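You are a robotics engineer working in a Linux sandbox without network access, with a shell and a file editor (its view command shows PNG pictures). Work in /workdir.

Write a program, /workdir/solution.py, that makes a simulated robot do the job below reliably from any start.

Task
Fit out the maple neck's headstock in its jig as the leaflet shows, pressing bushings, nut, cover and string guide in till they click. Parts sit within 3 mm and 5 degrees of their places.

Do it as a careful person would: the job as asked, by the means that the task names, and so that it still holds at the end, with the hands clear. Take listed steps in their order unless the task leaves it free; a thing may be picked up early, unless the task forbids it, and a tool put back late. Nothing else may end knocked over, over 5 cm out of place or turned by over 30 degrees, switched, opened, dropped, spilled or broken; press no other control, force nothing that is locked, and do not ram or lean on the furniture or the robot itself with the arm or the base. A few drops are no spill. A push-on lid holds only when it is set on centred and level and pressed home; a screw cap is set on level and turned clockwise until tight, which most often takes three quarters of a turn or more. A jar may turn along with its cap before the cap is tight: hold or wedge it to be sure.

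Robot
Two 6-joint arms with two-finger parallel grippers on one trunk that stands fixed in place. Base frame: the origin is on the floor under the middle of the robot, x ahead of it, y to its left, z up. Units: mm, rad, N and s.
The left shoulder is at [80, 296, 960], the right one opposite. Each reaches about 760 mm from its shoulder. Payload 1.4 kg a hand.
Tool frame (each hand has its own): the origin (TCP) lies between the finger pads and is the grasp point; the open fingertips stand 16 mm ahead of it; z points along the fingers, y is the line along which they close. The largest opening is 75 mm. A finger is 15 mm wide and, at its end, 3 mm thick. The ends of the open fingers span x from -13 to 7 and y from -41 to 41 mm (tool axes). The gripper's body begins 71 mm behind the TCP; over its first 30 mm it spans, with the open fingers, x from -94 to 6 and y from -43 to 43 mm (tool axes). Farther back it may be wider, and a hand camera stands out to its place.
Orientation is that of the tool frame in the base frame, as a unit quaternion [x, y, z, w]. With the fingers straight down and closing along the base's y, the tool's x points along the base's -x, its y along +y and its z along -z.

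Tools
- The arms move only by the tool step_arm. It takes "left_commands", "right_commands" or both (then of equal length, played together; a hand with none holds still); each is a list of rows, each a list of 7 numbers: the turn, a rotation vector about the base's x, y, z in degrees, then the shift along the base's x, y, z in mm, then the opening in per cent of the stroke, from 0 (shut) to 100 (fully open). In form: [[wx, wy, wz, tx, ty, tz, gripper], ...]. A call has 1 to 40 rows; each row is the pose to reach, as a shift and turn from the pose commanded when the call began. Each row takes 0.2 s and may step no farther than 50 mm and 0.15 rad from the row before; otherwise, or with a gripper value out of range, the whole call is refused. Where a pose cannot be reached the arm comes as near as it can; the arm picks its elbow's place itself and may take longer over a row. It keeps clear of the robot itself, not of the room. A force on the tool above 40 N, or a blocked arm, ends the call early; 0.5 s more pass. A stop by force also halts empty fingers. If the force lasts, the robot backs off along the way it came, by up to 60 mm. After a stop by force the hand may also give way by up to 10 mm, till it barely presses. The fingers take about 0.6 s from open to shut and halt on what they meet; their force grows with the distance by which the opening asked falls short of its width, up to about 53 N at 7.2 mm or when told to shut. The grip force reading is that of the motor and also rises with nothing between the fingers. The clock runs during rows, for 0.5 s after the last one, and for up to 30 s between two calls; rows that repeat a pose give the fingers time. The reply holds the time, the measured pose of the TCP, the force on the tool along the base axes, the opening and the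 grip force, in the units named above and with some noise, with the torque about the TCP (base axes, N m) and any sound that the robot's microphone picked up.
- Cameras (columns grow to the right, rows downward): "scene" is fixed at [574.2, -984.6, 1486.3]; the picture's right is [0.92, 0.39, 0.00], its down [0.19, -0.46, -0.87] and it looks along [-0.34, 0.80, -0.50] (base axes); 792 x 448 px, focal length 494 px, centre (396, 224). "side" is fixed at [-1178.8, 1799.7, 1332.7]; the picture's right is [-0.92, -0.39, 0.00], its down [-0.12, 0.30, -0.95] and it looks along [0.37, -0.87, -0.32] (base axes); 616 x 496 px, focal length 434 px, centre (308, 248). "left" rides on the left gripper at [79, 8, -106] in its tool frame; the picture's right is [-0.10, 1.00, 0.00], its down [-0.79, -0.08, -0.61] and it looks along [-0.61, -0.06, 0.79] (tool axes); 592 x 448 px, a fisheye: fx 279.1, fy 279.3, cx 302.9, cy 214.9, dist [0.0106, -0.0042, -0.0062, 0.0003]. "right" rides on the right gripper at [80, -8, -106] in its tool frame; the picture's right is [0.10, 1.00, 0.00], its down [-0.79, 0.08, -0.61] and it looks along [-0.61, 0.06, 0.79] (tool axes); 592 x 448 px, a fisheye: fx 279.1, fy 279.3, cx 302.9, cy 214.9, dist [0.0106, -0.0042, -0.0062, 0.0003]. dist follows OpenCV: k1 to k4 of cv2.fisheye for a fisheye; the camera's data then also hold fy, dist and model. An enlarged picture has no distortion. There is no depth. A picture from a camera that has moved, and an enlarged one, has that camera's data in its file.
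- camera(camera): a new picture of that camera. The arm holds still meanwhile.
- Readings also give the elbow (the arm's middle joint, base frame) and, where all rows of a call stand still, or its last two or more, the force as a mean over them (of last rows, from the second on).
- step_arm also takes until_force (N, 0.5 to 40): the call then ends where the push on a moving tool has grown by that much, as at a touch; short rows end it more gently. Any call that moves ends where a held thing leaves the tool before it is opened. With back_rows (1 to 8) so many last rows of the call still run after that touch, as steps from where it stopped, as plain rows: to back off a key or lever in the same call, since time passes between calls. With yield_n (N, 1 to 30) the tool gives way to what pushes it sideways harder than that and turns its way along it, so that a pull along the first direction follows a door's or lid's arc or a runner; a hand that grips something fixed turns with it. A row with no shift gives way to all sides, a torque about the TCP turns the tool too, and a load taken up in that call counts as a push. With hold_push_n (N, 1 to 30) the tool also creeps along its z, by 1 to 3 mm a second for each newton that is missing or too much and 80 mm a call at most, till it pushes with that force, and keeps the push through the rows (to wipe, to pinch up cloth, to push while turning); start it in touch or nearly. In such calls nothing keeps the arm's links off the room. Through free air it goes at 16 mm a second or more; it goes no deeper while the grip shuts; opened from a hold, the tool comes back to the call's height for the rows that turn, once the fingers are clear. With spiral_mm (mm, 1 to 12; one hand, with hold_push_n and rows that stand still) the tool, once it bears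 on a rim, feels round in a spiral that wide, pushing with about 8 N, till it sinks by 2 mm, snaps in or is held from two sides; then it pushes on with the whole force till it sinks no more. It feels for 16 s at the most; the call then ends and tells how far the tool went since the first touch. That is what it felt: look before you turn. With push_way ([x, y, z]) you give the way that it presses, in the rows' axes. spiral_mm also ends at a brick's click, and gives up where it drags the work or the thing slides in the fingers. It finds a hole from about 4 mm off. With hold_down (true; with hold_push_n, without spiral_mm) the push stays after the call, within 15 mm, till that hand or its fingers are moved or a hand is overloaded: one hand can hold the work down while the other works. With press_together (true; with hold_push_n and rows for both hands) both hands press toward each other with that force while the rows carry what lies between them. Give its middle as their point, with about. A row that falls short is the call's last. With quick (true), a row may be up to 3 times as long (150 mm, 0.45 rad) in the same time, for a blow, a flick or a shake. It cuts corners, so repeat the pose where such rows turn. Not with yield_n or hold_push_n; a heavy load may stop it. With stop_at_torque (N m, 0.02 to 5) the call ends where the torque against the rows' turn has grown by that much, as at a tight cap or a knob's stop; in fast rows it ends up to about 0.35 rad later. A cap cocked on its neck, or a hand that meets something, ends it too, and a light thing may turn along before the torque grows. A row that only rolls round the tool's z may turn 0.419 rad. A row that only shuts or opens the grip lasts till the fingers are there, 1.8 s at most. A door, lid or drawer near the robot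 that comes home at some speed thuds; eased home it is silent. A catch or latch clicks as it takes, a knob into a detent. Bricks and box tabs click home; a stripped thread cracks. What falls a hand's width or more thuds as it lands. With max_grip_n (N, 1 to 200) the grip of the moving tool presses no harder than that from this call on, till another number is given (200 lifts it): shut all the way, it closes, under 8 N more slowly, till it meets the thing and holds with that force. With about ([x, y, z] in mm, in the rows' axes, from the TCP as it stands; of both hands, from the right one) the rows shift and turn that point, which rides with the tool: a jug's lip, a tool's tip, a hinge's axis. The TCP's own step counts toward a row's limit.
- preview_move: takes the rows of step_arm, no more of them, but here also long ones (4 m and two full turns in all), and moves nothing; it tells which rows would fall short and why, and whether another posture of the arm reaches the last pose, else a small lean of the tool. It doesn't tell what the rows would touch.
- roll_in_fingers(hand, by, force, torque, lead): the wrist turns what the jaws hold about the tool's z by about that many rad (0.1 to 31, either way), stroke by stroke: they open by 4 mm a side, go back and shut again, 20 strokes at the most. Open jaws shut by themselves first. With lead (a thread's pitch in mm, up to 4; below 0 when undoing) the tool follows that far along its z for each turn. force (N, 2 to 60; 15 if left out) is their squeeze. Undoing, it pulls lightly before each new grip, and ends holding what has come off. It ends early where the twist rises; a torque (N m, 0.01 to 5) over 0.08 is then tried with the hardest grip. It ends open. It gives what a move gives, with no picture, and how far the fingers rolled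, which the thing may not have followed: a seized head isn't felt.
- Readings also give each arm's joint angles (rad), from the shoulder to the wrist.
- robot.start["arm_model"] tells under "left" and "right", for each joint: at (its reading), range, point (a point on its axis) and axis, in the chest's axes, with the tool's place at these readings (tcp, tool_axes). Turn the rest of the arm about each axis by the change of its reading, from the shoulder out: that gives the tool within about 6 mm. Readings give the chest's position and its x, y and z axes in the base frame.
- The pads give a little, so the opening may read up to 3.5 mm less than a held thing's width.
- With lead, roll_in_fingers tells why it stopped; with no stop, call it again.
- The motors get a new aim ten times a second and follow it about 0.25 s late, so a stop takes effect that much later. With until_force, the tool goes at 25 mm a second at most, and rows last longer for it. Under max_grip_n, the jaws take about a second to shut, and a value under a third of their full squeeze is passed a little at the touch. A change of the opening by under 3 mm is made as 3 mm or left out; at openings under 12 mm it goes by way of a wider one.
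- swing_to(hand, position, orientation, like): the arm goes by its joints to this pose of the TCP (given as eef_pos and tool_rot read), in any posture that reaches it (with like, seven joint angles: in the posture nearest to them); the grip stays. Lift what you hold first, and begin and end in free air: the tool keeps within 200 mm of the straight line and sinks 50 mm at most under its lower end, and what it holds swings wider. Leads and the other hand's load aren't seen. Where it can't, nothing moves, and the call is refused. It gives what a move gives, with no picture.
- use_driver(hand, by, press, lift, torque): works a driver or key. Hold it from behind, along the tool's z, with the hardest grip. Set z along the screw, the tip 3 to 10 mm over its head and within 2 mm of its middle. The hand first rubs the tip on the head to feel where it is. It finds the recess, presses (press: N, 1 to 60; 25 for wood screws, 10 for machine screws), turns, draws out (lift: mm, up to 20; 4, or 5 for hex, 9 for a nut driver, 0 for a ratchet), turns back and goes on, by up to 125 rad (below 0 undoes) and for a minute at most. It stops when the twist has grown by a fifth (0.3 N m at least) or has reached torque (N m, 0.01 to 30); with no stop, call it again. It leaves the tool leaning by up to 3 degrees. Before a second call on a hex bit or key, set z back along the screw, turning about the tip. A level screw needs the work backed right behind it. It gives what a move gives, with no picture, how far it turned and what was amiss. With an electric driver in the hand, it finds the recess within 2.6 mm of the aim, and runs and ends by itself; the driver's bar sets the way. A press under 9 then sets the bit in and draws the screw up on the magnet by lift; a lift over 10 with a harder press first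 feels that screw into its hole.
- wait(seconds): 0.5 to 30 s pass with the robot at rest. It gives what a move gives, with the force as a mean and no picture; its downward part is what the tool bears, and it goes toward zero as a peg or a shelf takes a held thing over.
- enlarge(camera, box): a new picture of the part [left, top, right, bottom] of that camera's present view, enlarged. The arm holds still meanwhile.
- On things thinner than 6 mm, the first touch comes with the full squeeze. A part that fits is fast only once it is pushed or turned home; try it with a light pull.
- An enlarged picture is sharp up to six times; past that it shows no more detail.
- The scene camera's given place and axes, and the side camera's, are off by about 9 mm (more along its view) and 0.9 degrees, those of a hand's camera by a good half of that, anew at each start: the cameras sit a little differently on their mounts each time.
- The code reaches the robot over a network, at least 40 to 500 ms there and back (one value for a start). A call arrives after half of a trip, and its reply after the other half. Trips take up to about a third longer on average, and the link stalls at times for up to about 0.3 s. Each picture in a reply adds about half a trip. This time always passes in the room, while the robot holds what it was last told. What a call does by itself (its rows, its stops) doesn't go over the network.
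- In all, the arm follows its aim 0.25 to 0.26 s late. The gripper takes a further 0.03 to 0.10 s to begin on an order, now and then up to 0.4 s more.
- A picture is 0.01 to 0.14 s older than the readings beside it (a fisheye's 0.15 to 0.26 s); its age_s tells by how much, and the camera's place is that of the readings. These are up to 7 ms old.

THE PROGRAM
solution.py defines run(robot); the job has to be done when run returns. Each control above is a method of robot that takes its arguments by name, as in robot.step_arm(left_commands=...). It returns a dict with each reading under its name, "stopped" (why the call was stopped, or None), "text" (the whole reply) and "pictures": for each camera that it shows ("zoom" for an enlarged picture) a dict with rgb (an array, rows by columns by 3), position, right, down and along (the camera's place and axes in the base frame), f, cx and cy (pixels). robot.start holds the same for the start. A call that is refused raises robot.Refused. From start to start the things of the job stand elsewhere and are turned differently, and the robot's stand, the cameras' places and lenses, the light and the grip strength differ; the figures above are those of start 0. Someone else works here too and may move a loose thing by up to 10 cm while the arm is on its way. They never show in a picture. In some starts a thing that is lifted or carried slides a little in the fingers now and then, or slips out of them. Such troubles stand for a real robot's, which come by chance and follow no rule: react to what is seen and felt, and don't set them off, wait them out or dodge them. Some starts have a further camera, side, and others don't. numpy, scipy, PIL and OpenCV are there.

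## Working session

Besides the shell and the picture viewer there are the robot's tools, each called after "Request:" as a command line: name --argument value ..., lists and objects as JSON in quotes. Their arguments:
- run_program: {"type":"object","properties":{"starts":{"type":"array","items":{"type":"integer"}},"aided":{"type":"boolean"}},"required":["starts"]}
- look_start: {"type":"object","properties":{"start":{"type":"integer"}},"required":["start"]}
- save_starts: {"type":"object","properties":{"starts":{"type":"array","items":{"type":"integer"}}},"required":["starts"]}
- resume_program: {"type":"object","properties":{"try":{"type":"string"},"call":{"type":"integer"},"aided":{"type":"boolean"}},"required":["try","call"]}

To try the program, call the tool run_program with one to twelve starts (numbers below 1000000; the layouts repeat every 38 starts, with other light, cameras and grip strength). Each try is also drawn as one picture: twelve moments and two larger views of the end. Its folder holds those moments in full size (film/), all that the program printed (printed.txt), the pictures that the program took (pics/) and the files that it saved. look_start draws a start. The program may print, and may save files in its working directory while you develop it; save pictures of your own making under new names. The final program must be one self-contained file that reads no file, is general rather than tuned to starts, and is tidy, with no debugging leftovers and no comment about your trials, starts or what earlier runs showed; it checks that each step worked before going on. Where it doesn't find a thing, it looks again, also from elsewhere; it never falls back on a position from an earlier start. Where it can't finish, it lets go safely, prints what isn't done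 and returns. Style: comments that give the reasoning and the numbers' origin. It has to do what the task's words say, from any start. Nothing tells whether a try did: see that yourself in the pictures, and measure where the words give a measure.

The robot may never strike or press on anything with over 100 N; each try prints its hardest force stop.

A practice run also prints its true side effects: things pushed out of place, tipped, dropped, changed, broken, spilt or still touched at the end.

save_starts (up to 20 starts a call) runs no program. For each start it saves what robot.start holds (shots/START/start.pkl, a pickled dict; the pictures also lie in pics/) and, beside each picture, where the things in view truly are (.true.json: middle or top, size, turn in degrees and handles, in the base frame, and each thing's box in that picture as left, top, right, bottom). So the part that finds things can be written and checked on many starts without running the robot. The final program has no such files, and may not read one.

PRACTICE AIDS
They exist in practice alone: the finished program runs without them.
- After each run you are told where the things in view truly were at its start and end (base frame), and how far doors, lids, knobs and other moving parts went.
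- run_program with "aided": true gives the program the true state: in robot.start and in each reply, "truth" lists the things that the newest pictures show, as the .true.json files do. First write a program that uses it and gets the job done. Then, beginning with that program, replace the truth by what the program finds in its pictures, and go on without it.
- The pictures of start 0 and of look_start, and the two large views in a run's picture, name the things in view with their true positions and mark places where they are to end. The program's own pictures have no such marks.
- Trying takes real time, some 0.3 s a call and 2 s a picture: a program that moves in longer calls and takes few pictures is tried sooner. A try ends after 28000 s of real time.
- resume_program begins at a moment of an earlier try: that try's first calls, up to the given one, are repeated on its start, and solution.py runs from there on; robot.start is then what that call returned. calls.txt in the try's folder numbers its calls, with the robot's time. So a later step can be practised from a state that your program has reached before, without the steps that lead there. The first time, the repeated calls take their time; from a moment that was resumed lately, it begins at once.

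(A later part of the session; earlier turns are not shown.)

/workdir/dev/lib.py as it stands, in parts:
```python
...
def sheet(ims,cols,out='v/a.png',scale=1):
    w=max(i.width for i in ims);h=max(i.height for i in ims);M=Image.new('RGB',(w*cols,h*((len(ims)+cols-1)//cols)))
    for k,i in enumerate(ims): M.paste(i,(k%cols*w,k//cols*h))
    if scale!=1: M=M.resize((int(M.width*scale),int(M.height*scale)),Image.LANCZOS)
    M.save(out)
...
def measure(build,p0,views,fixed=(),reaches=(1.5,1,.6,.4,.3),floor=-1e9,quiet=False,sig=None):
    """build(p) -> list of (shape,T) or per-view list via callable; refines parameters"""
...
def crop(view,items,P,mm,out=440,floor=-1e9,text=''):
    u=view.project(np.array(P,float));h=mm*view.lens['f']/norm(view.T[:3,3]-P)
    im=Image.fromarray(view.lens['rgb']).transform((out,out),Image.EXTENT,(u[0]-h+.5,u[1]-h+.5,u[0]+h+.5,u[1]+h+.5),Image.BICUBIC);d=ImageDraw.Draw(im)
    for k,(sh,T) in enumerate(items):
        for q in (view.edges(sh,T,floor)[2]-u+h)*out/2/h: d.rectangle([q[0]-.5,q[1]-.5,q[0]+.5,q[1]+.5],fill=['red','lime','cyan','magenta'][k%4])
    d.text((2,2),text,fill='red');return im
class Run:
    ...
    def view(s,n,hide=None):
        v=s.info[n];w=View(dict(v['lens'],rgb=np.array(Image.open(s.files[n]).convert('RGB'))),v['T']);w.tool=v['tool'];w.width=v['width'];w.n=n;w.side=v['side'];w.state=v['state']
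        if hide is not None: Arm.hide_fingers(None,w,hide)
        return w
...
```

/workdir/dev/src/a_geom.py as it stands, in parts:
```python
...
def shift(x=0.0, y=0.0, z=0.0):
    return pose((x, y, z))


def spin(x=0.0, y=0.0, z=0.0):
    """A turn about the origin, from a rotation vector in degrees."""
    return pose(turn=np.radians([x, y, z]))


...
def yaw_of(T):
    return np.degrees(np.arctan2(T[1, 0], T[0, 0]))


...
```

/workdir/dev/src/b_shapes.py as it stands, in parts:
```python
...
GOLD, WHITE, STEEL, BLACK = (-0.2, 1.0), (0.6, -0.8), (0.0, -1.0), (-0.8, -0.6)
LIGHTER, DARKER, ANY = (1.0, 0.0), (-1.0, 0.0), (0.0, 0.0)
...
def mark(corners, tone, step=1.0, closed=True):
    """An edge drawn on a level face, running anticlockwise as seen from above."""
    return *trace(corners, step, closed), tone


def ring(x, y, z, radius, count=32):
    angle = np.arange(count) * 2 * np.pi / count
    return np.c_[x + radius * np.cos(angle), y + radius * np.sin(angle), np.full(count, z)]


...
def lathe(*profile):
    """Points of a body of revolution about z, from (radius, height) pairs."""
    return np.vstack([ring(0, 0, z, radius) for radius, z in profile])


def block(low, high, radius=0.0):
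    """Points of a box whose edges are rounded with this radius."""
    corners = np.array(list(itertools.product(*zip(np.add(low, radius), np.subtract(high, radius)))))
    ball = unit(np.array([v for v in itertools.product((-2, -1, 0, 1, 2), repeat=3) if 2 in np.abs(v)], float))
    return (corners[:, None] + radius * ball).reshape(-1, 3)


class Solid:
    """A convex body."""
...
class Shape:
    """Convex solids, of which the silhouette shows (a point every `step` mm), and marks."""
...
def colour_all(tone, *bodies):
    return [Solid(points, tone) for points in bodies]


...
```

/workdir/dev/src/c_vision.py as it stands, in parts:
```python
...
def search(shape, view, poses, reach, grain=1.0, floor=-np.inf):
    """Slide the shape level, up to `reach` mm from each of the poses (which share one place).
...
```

Request:
run_program --starts '[5,15]' --aided true

```text
start 5: the program ran to its end; ended at 186 s after 113 calls; force stops 0; side effects: none; picture: runs/014_start5/film.png
truly, at the start (base frame, mm): fretted maple neck middle [307.0, 2.0, 753.0], turned -90.0 degrees; gold machine head middle [445.0, -334.0, 760.0], turned -18.0 degrees; gold machine head middle [453.0, -18.0, 760.0], turned 96.0 degrees; gold machine head middle [395.0, -259.0, 760.0], turned -86.0 degrees; gold machine head middle [392.0, -187.0, 760.0], turned 165.0 degrees; gold machine head middle [401.0, -122.0, 760.0], turned -62.0 degrees; gold machine head middle [469.0, -120.0, 760.0], turned -167.0 degrees; gold bushing middle [430.0, 362.0, 757.0], turned -78.0 degrees; gold bushing middle [430.0, 326.0, 757.0], turned -86.0 degrees; gold bushing middle [418.0, 292.0, 757.0], turned -94.0 degrees; gold bushing middle [418.0, 246.0, 757.0], turned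 -94.0 degrees; gold bushing middle [419.0, 209.0, 757.0], turned -96.0 degrees; gold bushing middle [415.0, 155.0, 757.0], turned -96.0 degrees; truss rod cover middle [425.0, 115.0, 753.0], turned -90.0 degrees; silver string guide middle [425.0, 73.0, 753.0], turned -90.0 degrees; white string nut middle [425.0, 37.0, 757.0], turned -90.0 degrees
truly, at the end (base frame, mm): fretted maple neck middle [307.0, 2.0, 753.0], turned -90.0 degrees; gold machine head middle [445.0, -334.0, 760.0], turned -18.0 degrees; gold machine head middle [453.0, -18.0, 760.0], turned 96.0 degrees; gold machine head middle [395.0, -259.0, 760.0], turned -86.0 degrees; gold machine head middle [392.0, -187.0, 760.0], turned 165.0 degrees; gold machine head middle [401.0, -122.0, 760.0], turned -62.0 degrees; gold machine head middle [469.0, -120.0, 760.0], turned -167.0 degrees; gold bushing middle [430.0, 362.0, 757.0], turned -78.0 degrees; gold bushing middle [430.0, 326.0, 757.0], turned -86.0 degrees; gold bushing middle [418.0, 292.0, 757.0], turned -94.0 degrees; gold bushing middle [418.0, 246.0, 757.0], turned -94.0 degrees; gold bushing middle [419.0, 209.0, 757.0], turned -96.0 degrees; gold bushing middle [415.0, 155.0, 757.0], turned -96.0 degrees; truss rod cover middle [425.0, 115.0, 753.0], turned -90.0 degrees; silver string guide middle [425.0, 73.0, 753.0], turned -90.0 degrees; white string nut middle [425.0, 37.0, 757.0], turned -90.0 degrees
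[ 294. -260.  740.    0.    0.    0.] 0.8272572
[ 295.56 -259.02  742.37   -0.94    2.13   -0.12] 0.9785522788203753 373
0.055530113933311954
right (0, 20, 14) 25 -45 err [ 2.16  8.44 -1.85] [ 0.65 -0.2  -0.06] 1.00 351 chi 0.2 land 
right (0, 20, 14) 0 50 err [-0.81  0.96  0.43] [ 0.1   0.34 -0.03] 1.00 333 chi 0.5 land 
right (0, 80, 14) 30 0 err [-0.91  0.57 -0.14] [0.38 0.07 0.05] 0.95 322 chi 0.3 land 
right (0, 100, 14) 15 80 err [ 0.5   1.29 -0.09] [0.35 0.01 0.01] 0.93 284 chi 1.3 land 
right (0, 20, 14) 10 -80 err [-0.24 -0.88 -0.04] [ 0.12  0.14 -0.08] 1.00 351 chi 0.8 land 
jig [ 528.74 -252.    740.      0.      0.      0.  ] 0.69392765
right (0, 0, 22) 20 0 err [0.64 0.6  0.09] [-0.07 -0.07  0.21] 0.96 530 chi 0.3 land 
right (0, 0, 22) 35 -35 err [ 0.13 -0.08  0.22] [-0.02 -0.1   0.02] 0.98 517 chi 0.5 land 
right (0, 0, 22) 30 40 err [ 0.13  0.73 -0.66] [0.19 0.03 0.02] 0.96 520 chi 1.5 land 
right (0, 0, 22) 30 0 err [ 0.26 -0.29 -0.08] [-0.09  0.   -0.01] 0.96 516 chi 0.9 land 
right (0, 0, 22) 10 0 err [0.21 0.32 0.08] [ 0.01  0.04 -0.1 ] 0.97 513 chi 1.0 land 
jig [ 529.52 -250.88  739.58   -0.     -0.02    0.26] neck [ 312.81 -251.56  740.04    0.      0.02    0.66]
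left (0, 500, 26) 5 0 err [ -9.68 -14.35  -1.93] [-2.68 -0.12  3.37] 0.89 238 chi 0.1 land 
left (0, 500, 26) 25 -45 err [ 2.45  6.29 -0.13] [ 0.1   0.36 -0.03] 0.91 242 chi 0.4 land 
left (0, 480, 26) 0 50 err [0.74 1.36 1.24] [-0.47  0.21  0.25] 0.87 187 chi 1.0 land 
left (0, 430, 26) 30 0 err [ 2.01 -0.86  0.97] [-0.62  0.09  0.24] 0.95 259 chi 1.3 land 
left (0, 480, 26) 10 -80 err [ 0.61 -0.09  0.06] [ 0.03 -0.21 -0.09] 0.79 284 chi 0.7 land 
left (0, 280, 26) 20 -40 err [-0.89 -0.43 -0.29] [-0.11 -0.    0.07] 0.99 177 chi 0.8 land 
left (0, 260, 26) 30 0 err [-0.22 -0.33  0.17] [0.15 0.2  0.1 ] 0.98 183 chi 1.6 land 
right [[12.0, 9.4, 7.8, -26.6, -13.2, -9.0], [0.0, 2.2, -0.7, 4.3, 4.8, 0.0], [-3.2, -0.8, -0.2, -0.6, -1.4, -0.5], [-0.6, 1.8, -2.2, -2.1, -24.1, 0.3], [0.7, 3.7, 6.4, -8.1, 6.3, 0.6]]
left [[-2.4, 4.1, 4.2, 20.3, 38.0, -47.5], [0.0, 1.5, 0.0, 4.8, 4.0, 0.0], [-2.2, -0.8, -0.4, -0.1, -0.4, -0.9], [0.5, -1.8, -3.6, -2.7, -16.0, 0.1], [3.3, 6.0, 2.5, -8.9, -1.4, 9.6]]
[0.8, 1.0, 2.2, 1.1, 1.5, 1.3, 0.8, 1.0, 1.5, 0.9, 1.0, 3.2, 1.0, 1.8, 1.5, 0.8, 1.1, 1.6]
calls 113 pics 52 real 83 s cpu 8 s

start 15: the program ran to its end; ended at 186 s after 113 calls; force stops 0; side effects: none; picture: runs/014_start15/film.png
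truly, at the start (base frame, mm): fretted maple neck middle [322.0, -10.0, 753.0], turned -91.0 degrees; gold machine head middle [412.0, -43.0, 760.0], turned -155.0 degrees; gold machine head middle [418.0, -111.0, 760.0], turned -89.0 degrees; gold machine head middle [493.0, -387.0, 760.0], turned 58.0 degrees; gold machine head middle [453.0, -214.0, 760.0], turned -24.0 degrees; gold machine head middle [413.0, -323.0, 760.0], turned -88.0 degrees; gold machine head middle [347.0, -393.0, 760.0], turned -123.0 degrees; gold bushing middle [425.0, 350.0, 757.0], turned -90.0 degrees; gold bushing middle [425.0, 313.0, 757.0], turned -90.0 degrees; gold bushing middle [425.0, 276.0, 757.0], turned -104.0 degrees; gold bushing middle [425.0, 239.0, 757.0], turned -90.0 degrees; gold bushing middle [419.0, 196.0, 757.0], turned -96.0 degrees; gold bushing middle [433.0, 162.0, 757.0], turned -96.0 degrees; truss rod cover middle [425.0, 115.0, 753.0], turned -90.0 degrees; silver string guide middle [425.0, 73.0, 753.0], turned -90.0 degrees; white string nut middle [425.0, 37.0, 757.0], turned -90.0 degrees
truly, at the end (base frame, mm): fretted maple neck middle [322.0, -10.0, 753.0], turned -91.0 degrees; gold machine head middle [412.0, -43.0, 760.0], turned -155.0 degrees; gold machine head middle [418.0, -111.0, 760.0], turned -89.0 degrees; gold machine head middle [493.0, -387.0, 760.0], turned 58.0 degrees; gold machine head middle [453.0, -214.0, 760.0], turned -24.0 degrees; gold machine head middle [413.0, -323.0, 760.0], turned -88.0 degrees; gold machine head middle [347.0, -393.0, 760.0], turned -123.0 degrees; gold bushing middle [425.0, 350.0, 757.0], turned -90.0 degrees; gold bushing middle [425.0, 313.0, 757.0], turned -90.0 degrees; gold bushing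 middle [425.0, 276.0, 757.0], turned -104.0 degrees; gold bushing middle [425.0, 239.0, 757.0], turned -90.0 degrees; gold bushing middle [419.0, 196.0, 757.0], turned -96.0 degrees; gold bushing middle [433.0, 162.0, 757.0], turned -96.0 degrees; truss rod cover middle [425.0, 115.0, 753.0], turned -90.0 degrees; silver string guide middle [425.0, 73.0, 753.0], turned -90.0 degrees; white string nut middle [425.0, 37.0, 757.0], turned -90.0 degrees
[ 304. -258.  740.    0.    0.   -6.] 0.6058539
[ 300.72 -261.77  746.87    0.7     2.     -6.47] 0.9867021276595744 376
0.06948050228358832
right (0, 20, 14) 25 -45 err [ 6.04  4.32 -2.55] [ 0.22 -1.15  0.31] 1.00 351 chi 0.3 land 
right (0, 20, 14) 0 50 err [-4.53  1.72 -0.74] [0.79 0.17 0.39] 1.00 336 chi 1.2 land 
right (0, 80, 14) 30 0 err [-3.66  0.35 -1.82] [0.56 0.27 0.19] 0.93 313 chi 1.0 land 
right (0, 100, 14) 15 80 err [ 0.58  0.65 -0.33] [ 0.21  0.07 -0.15] 0.96 282 chi 1.6 land 
right (0, 20, 14) 10 -80 err [ 0.52 -0.03  0.89] [ 0.2  -0.03 -0.14] 0.99 342 chi 1.2 land 
jig [ 536.53 -260.    740.      0.      0.      0.  ] 0.54210806
right (0, 0, 22) 20 0 err [-2.84  1.77  0.02] [-0.09 -0.15 -0.41] 0.98 530 chi 0.6 land 
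right (0, 0, 22) 35 -35 err [-0.22 -0.04  0.  ] [ 0.1  -0.24 -0.01] 0.84 517 chi 1.4 land 
right (0, 0, 22) 30 40 err [0.37 0.06 0.06] [ 0.08  0.13 -0.03] 0.96 516 chi 0.8 land 
right (0, 0, 22) 30 0 err [-0.29 -0.1  -0.04] [-0.16 -0.   -0.13] 0.96 515 chi 1.5 land 
right (0, 0, 22) 10 0 err [0.51 0.11 0.06] [ 0.02 -0.1  -0.12] 0.98 513 chi 1.0 land 
jig [ 533.17 -258.01  739.43   -0.01   -0.02   -0.31] neck [ 324.75 -268.3   740.05    0.01    0.02   -1.45]
left (0, 500, 26) 5 0 err [-5.7   5.68  0.52] [ 0.65 -0.37 -2.23] 0.90 259 chi 0.1 land 
left (0, 500, 26) 25 -45 err [-3.57 -2.47  2.22] [0.24 0.3  0.08] 0.91 312 chi 0.2 land 
left (0, 480, 26) 0 50 err [-1.71 -0.1   0.14] [-0.43  0.31 -0.01] 0.88 191 chi 0.6 land 
left (0, 430, 26) 30 0 err [ 1.31 -1.91  0.51] [0.01 0.32 0.09] 0.94 269 chi 0.8 land 
left (0, 480, 26) 10 -80 err [ 0.37 -0.42  0.4 ] [ 0.22  0.14 -0.05] 0.81 253 chi 0.8 land 
left (0, 280, 26) 20 -40 err [-0.24 -0.35 -0.28] [0.08 0.34 0.04] 0.95 230 chi 1.6 land 
left (0, 260, 26) 30 0 err [ 0.2   0.17 -0.32] [0.27 0.25 0.2 ] 0.98 192 chi 2.0 land 
right [[18.5, 9.6, 0.9, -34.1, 6.9, -74.1], [0.0, 2.3, -0.1, 4.7, 4.4, -0.0], [-3.0, -0.5, -0.2, -0.5, -1.9, -1.8], [-1.0, -0.4, -1.9, -0.5, -24.0, 0.5], [-3.4, 2.0, 11.4, 11.3, 12.0, -9.8]]
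left [[-15.5, 1.8, 3.4, 5.9, -15.4, 35.6], [0.0, 1.8, -0.6, 3.6, 4.3, 0.0], [-2.9, -0.0, -0.2, -1.4, -1.3, -1.1], [0.9, 0.4, -2.8, 4.0, -12.3, 0.4], [-0.9, -3.4, -2.9, -3.3, 7.5, -4.4]]
[0.7, 0.8, 3.3, 1.4, 1.5, 1.7, 1.0, 1.5, 1.3, 1.3, 1.0, 2.1, 1.7, 1.3, 0.9, 1.0, 1.5, 2.0]
calls 113 pics 52 real 82 s cpu 8 s
```

```bash
cd /workdir; python3 - <<'E'
exec(open('dev/lib.py').read())
r=Run('runs/014_start15');ims=[]
for n,p in r.log['shots']:
    im=Image.open(r.files[n]).convert('RGB');ImageDraw.Draw(im).text((3,3),str(n),fill='red');ims.append(im)
sheet(ims[:12],4,scale=.8);sheet(ims[12:],4,'v/b.png',scale=.8)
E
```

```text
(no output)
```

View /workdir/v/a.png

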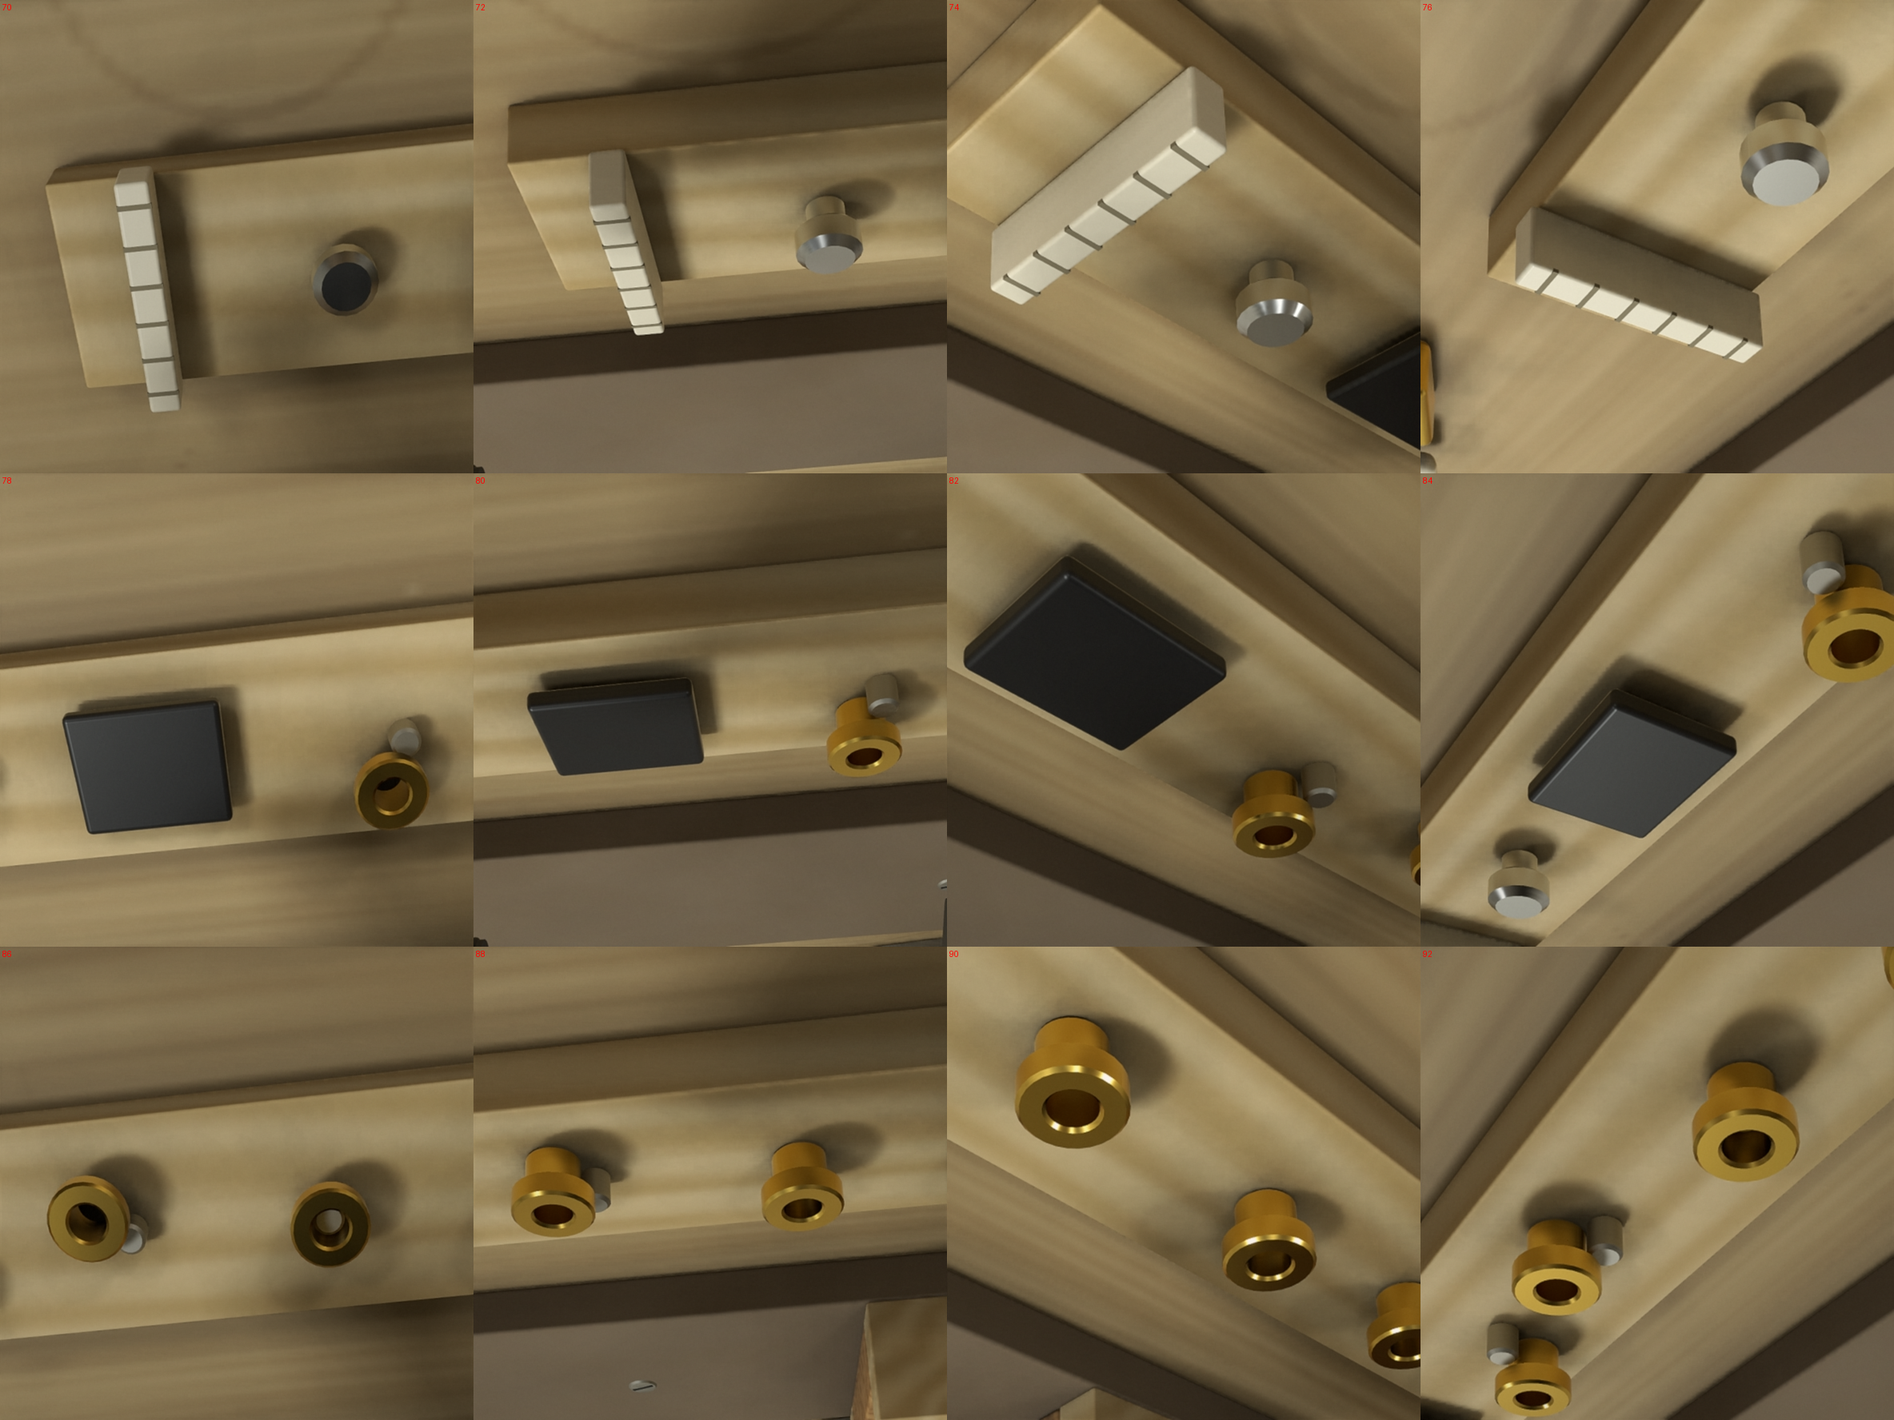

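View /workdir/v/b.png

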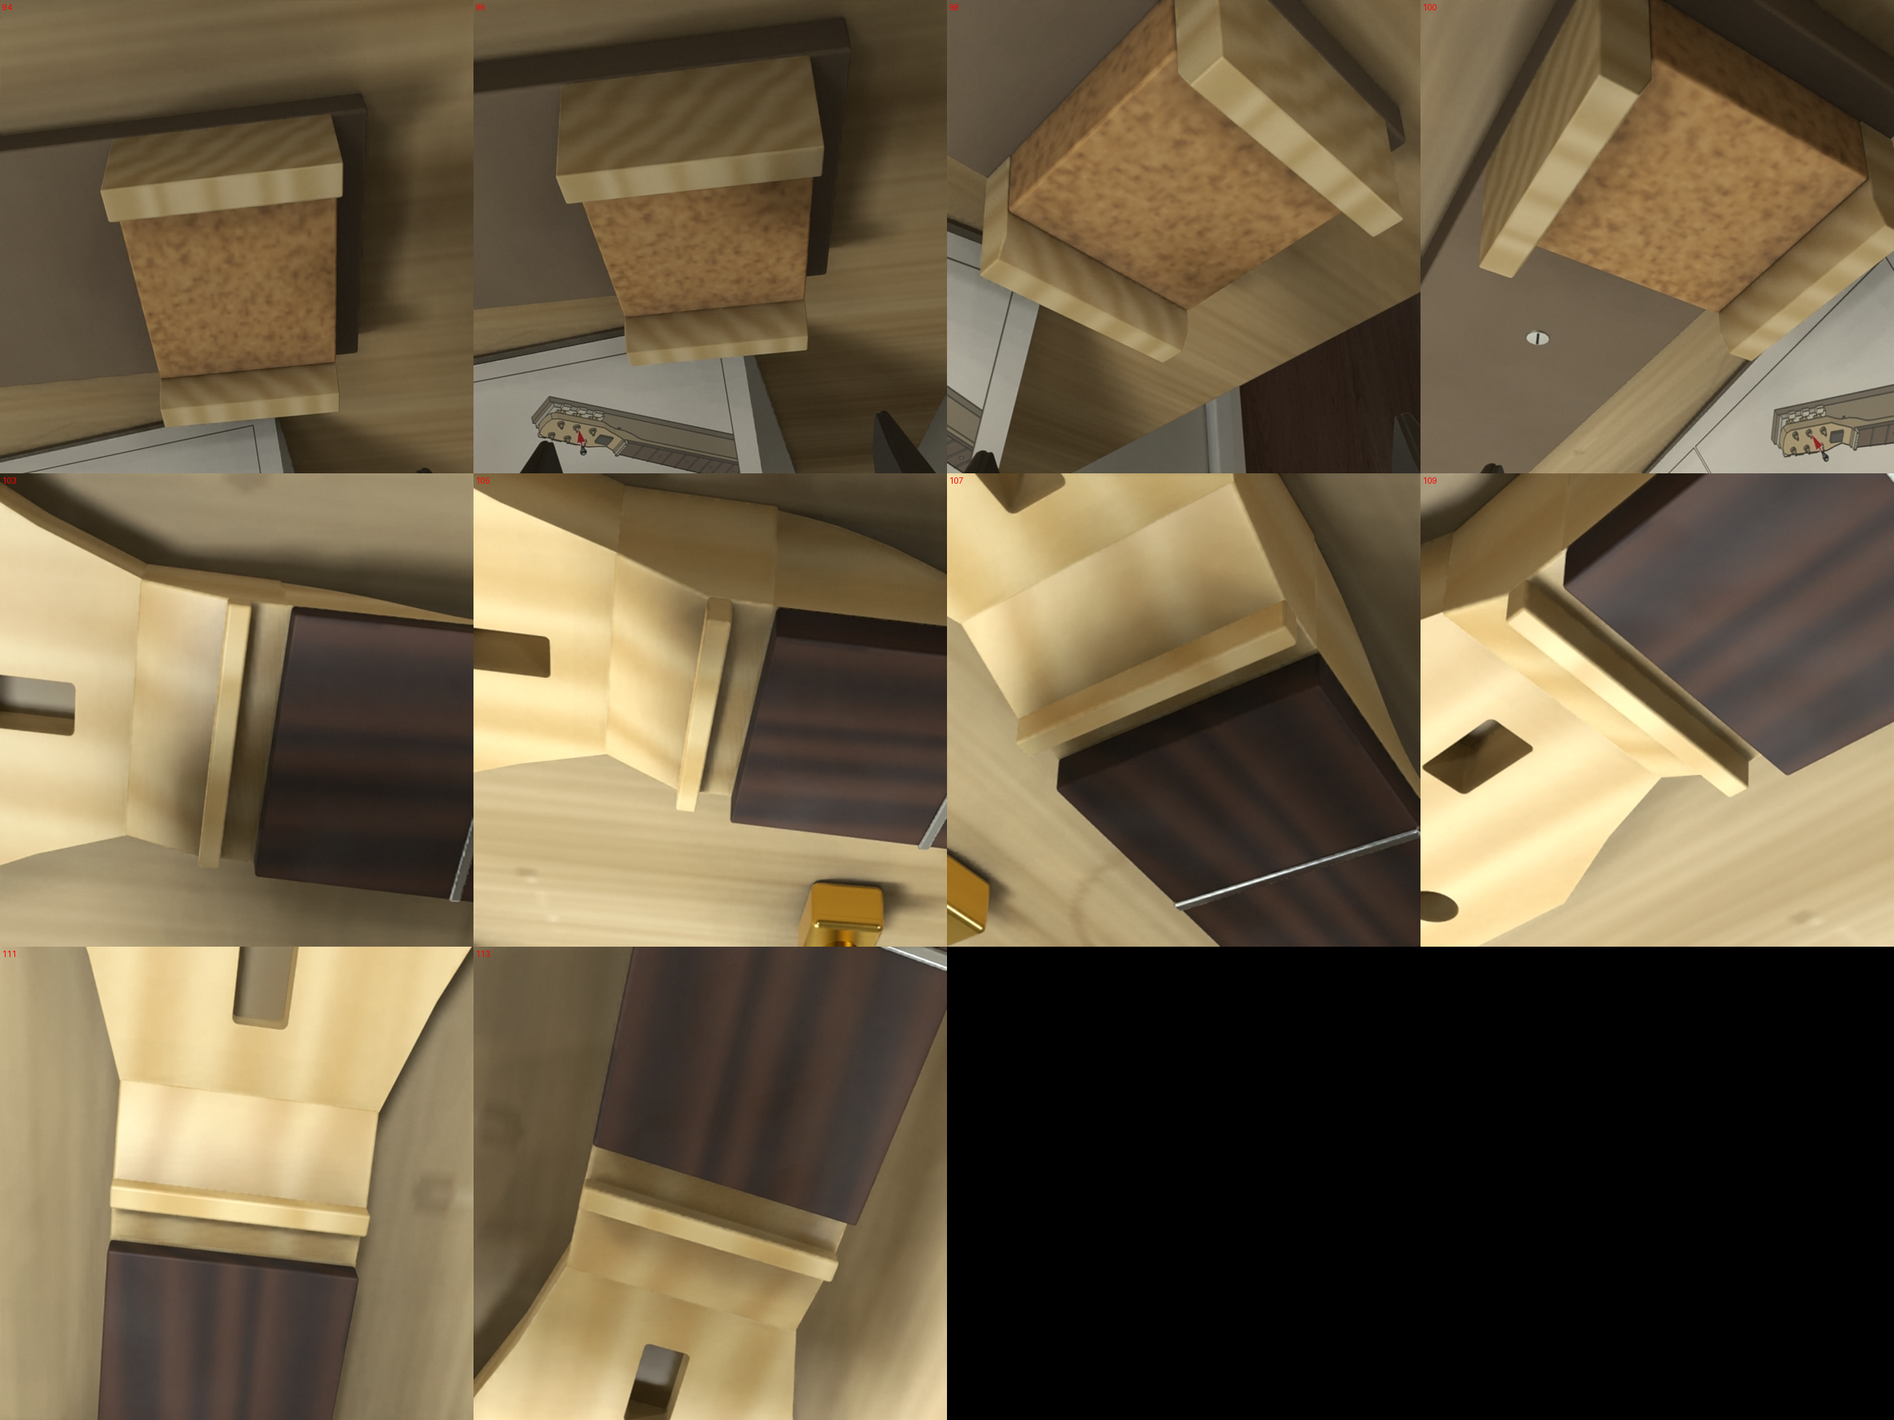

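```bash
cd /workdir; cat > dev/t.py <<'E'
exec(open('dev/lib.py').read())
r=Run('runs/014_start15');S=dict(r.log['shots']);ims=[]
def go(shape,p0,ns,P,z,floor,mm,yaws=(0,),fixed=(),reach=12):
    vs=[r.view(n) for n in ns];sh=shape(type('P',(),p0))
    p=dict(p0,a=0)
    for i,v in enumerate(vs):
        T,sc=search(sh,v,[shift(P[0],P[1],z)@spin(z=a) for a in yaws],reach,.5,floor);p['x%d'%i],p['y%d'%i]=T[:2,3];p['a']=yaw_of(T);print('  ',ns[i],T[:2,3],'%.2f'%sc)
    def b(p):
        s=shape(p);return lambda i:[(s,shift(getattr(p,'x%d'%i),getattr(p,'y%d'%i),z)@spin(z=p.a))]
    p=measure(b,p,vs,floor=floor,fixed=fixed+(('a',) if len(yaws)==1 else ()),reaches=(1.2,.8,.5,.4,.3))
    for i,v in enumerate(vs): ims.append(crop(v,b(p)(i),[p.x0,p.y0,z+8],mm,440,floor))
go(lambda p:Shape([Solid(block((-p.L/2,-p.W/2,0),(p.L/2,p.W/2,p.H),p.r),WHITE)],step=.5),dict(L=43,W=6,H=11,r=.7),(70,72,74,76),(431,34),752,751,26,np.arange(-4,4.1,1))
go(lambda p:Shape([Solid(lathe((p.R,p.z1),(p.R,p.z2),(p.rt,19)),ANY),Solid(lathe((p.rn,8),(p.rn,p.z1+.5)),ANY)],[mark(ring(0,0,19,p.rt),ANY,.4)],step=.4),dict(R=6,z1=12.5,z2=17.5,rt=4.5,rn=3.5),(70,72,74,76),(431,70),744,752,12)
go(lambda p:Shape([Solid(block((-p.L/2,-p.W/2,p.z0),(p.L/2,p.W/2,p.H),p.r),BLACK)],step=.5),dict(L=24,W=30,H=11,z0=7,r=.8),(78,80,82,84),(431,112),748,752,24,np.arange(-4,4.1,1),fixed=('H',))
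go(lambda p:Shape(colour_all(GOLD,lathe((p.R,p.z1),(p.R,p.H-p.c),(p.R-p.c,p.H)),lathe((p.rs-p.c2,0),(p.rs,p.c2),(p.rs,p.z1+.5))),step=.4),dict(R=7,z1=6,H=11,c=.6,rs=4.8,c2=.3),(86,88,90,92),(431,236),752,751,12,reach=8)
sheet(ims,4)
E
python3 dev/t.py
```

```text
   70 [426.5  38.5] 0.80
   72 [424.5  40. ] 0.66
   74 [427.5  40. ] 0.84
   76 [426.  41.] 0.63
851 pts med 0.017 L=43.06 W=6.04 H=10.82 r=0.69 a=0.85 x0=426.61 y0=38.97 x1=424.81 y1=40.17 x2=426.98 y2=39.67 x3=425.90 y3=41.40
   70 [426.5  75. ] 0.72
   72 [424.   75.5] 0.51
   74 [427.  76.] 0.58
   76 [425.5  77. ] 0.62
644 pts med 0.019 R=5.96 z1=13.53 z2=17.46 rt=4.46 rn=3.53 x0=426.08 y0=74.92 x1=423.84 y1=75.69 x2=426.62 y2=75.62 x3=425.45 y3=77.29
   78 [426. 118.] 0.89
   80 [422.5 117.5] 0.80
   82 [423.5 116. ] 0.82
   84 [423.  120.5] 0.77
711 pts med 0.022 L=23.09 W=29.44 z0=7.35(0.1) r=0.73(0.1) a=0.81 x0=425.59 y0=117.74 x1=423.50 y1=117.77 x2=423.36(0.3) y2=116.36 x3=424.02 y3=119.38
   86 [424.5 241.5] 0.81
   88 [423. 241.] 0.77
   90 [423.5 240.5] 0.91
   92 [423.  242.5] 0.71
590 pts med 0.030 R=7.12 z1=6.38(0.2) H=10.42(0.2) c=0.49(0.1) rs=4.63 c2=-0.10(0.2) x0=424.44 y0=241.66 x1=422.32(0.2) y1=240.90 x2=424.14(0.1) y2=241.43(0.2) x3=422.11(0.1) y3=242.29(0.1)
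```

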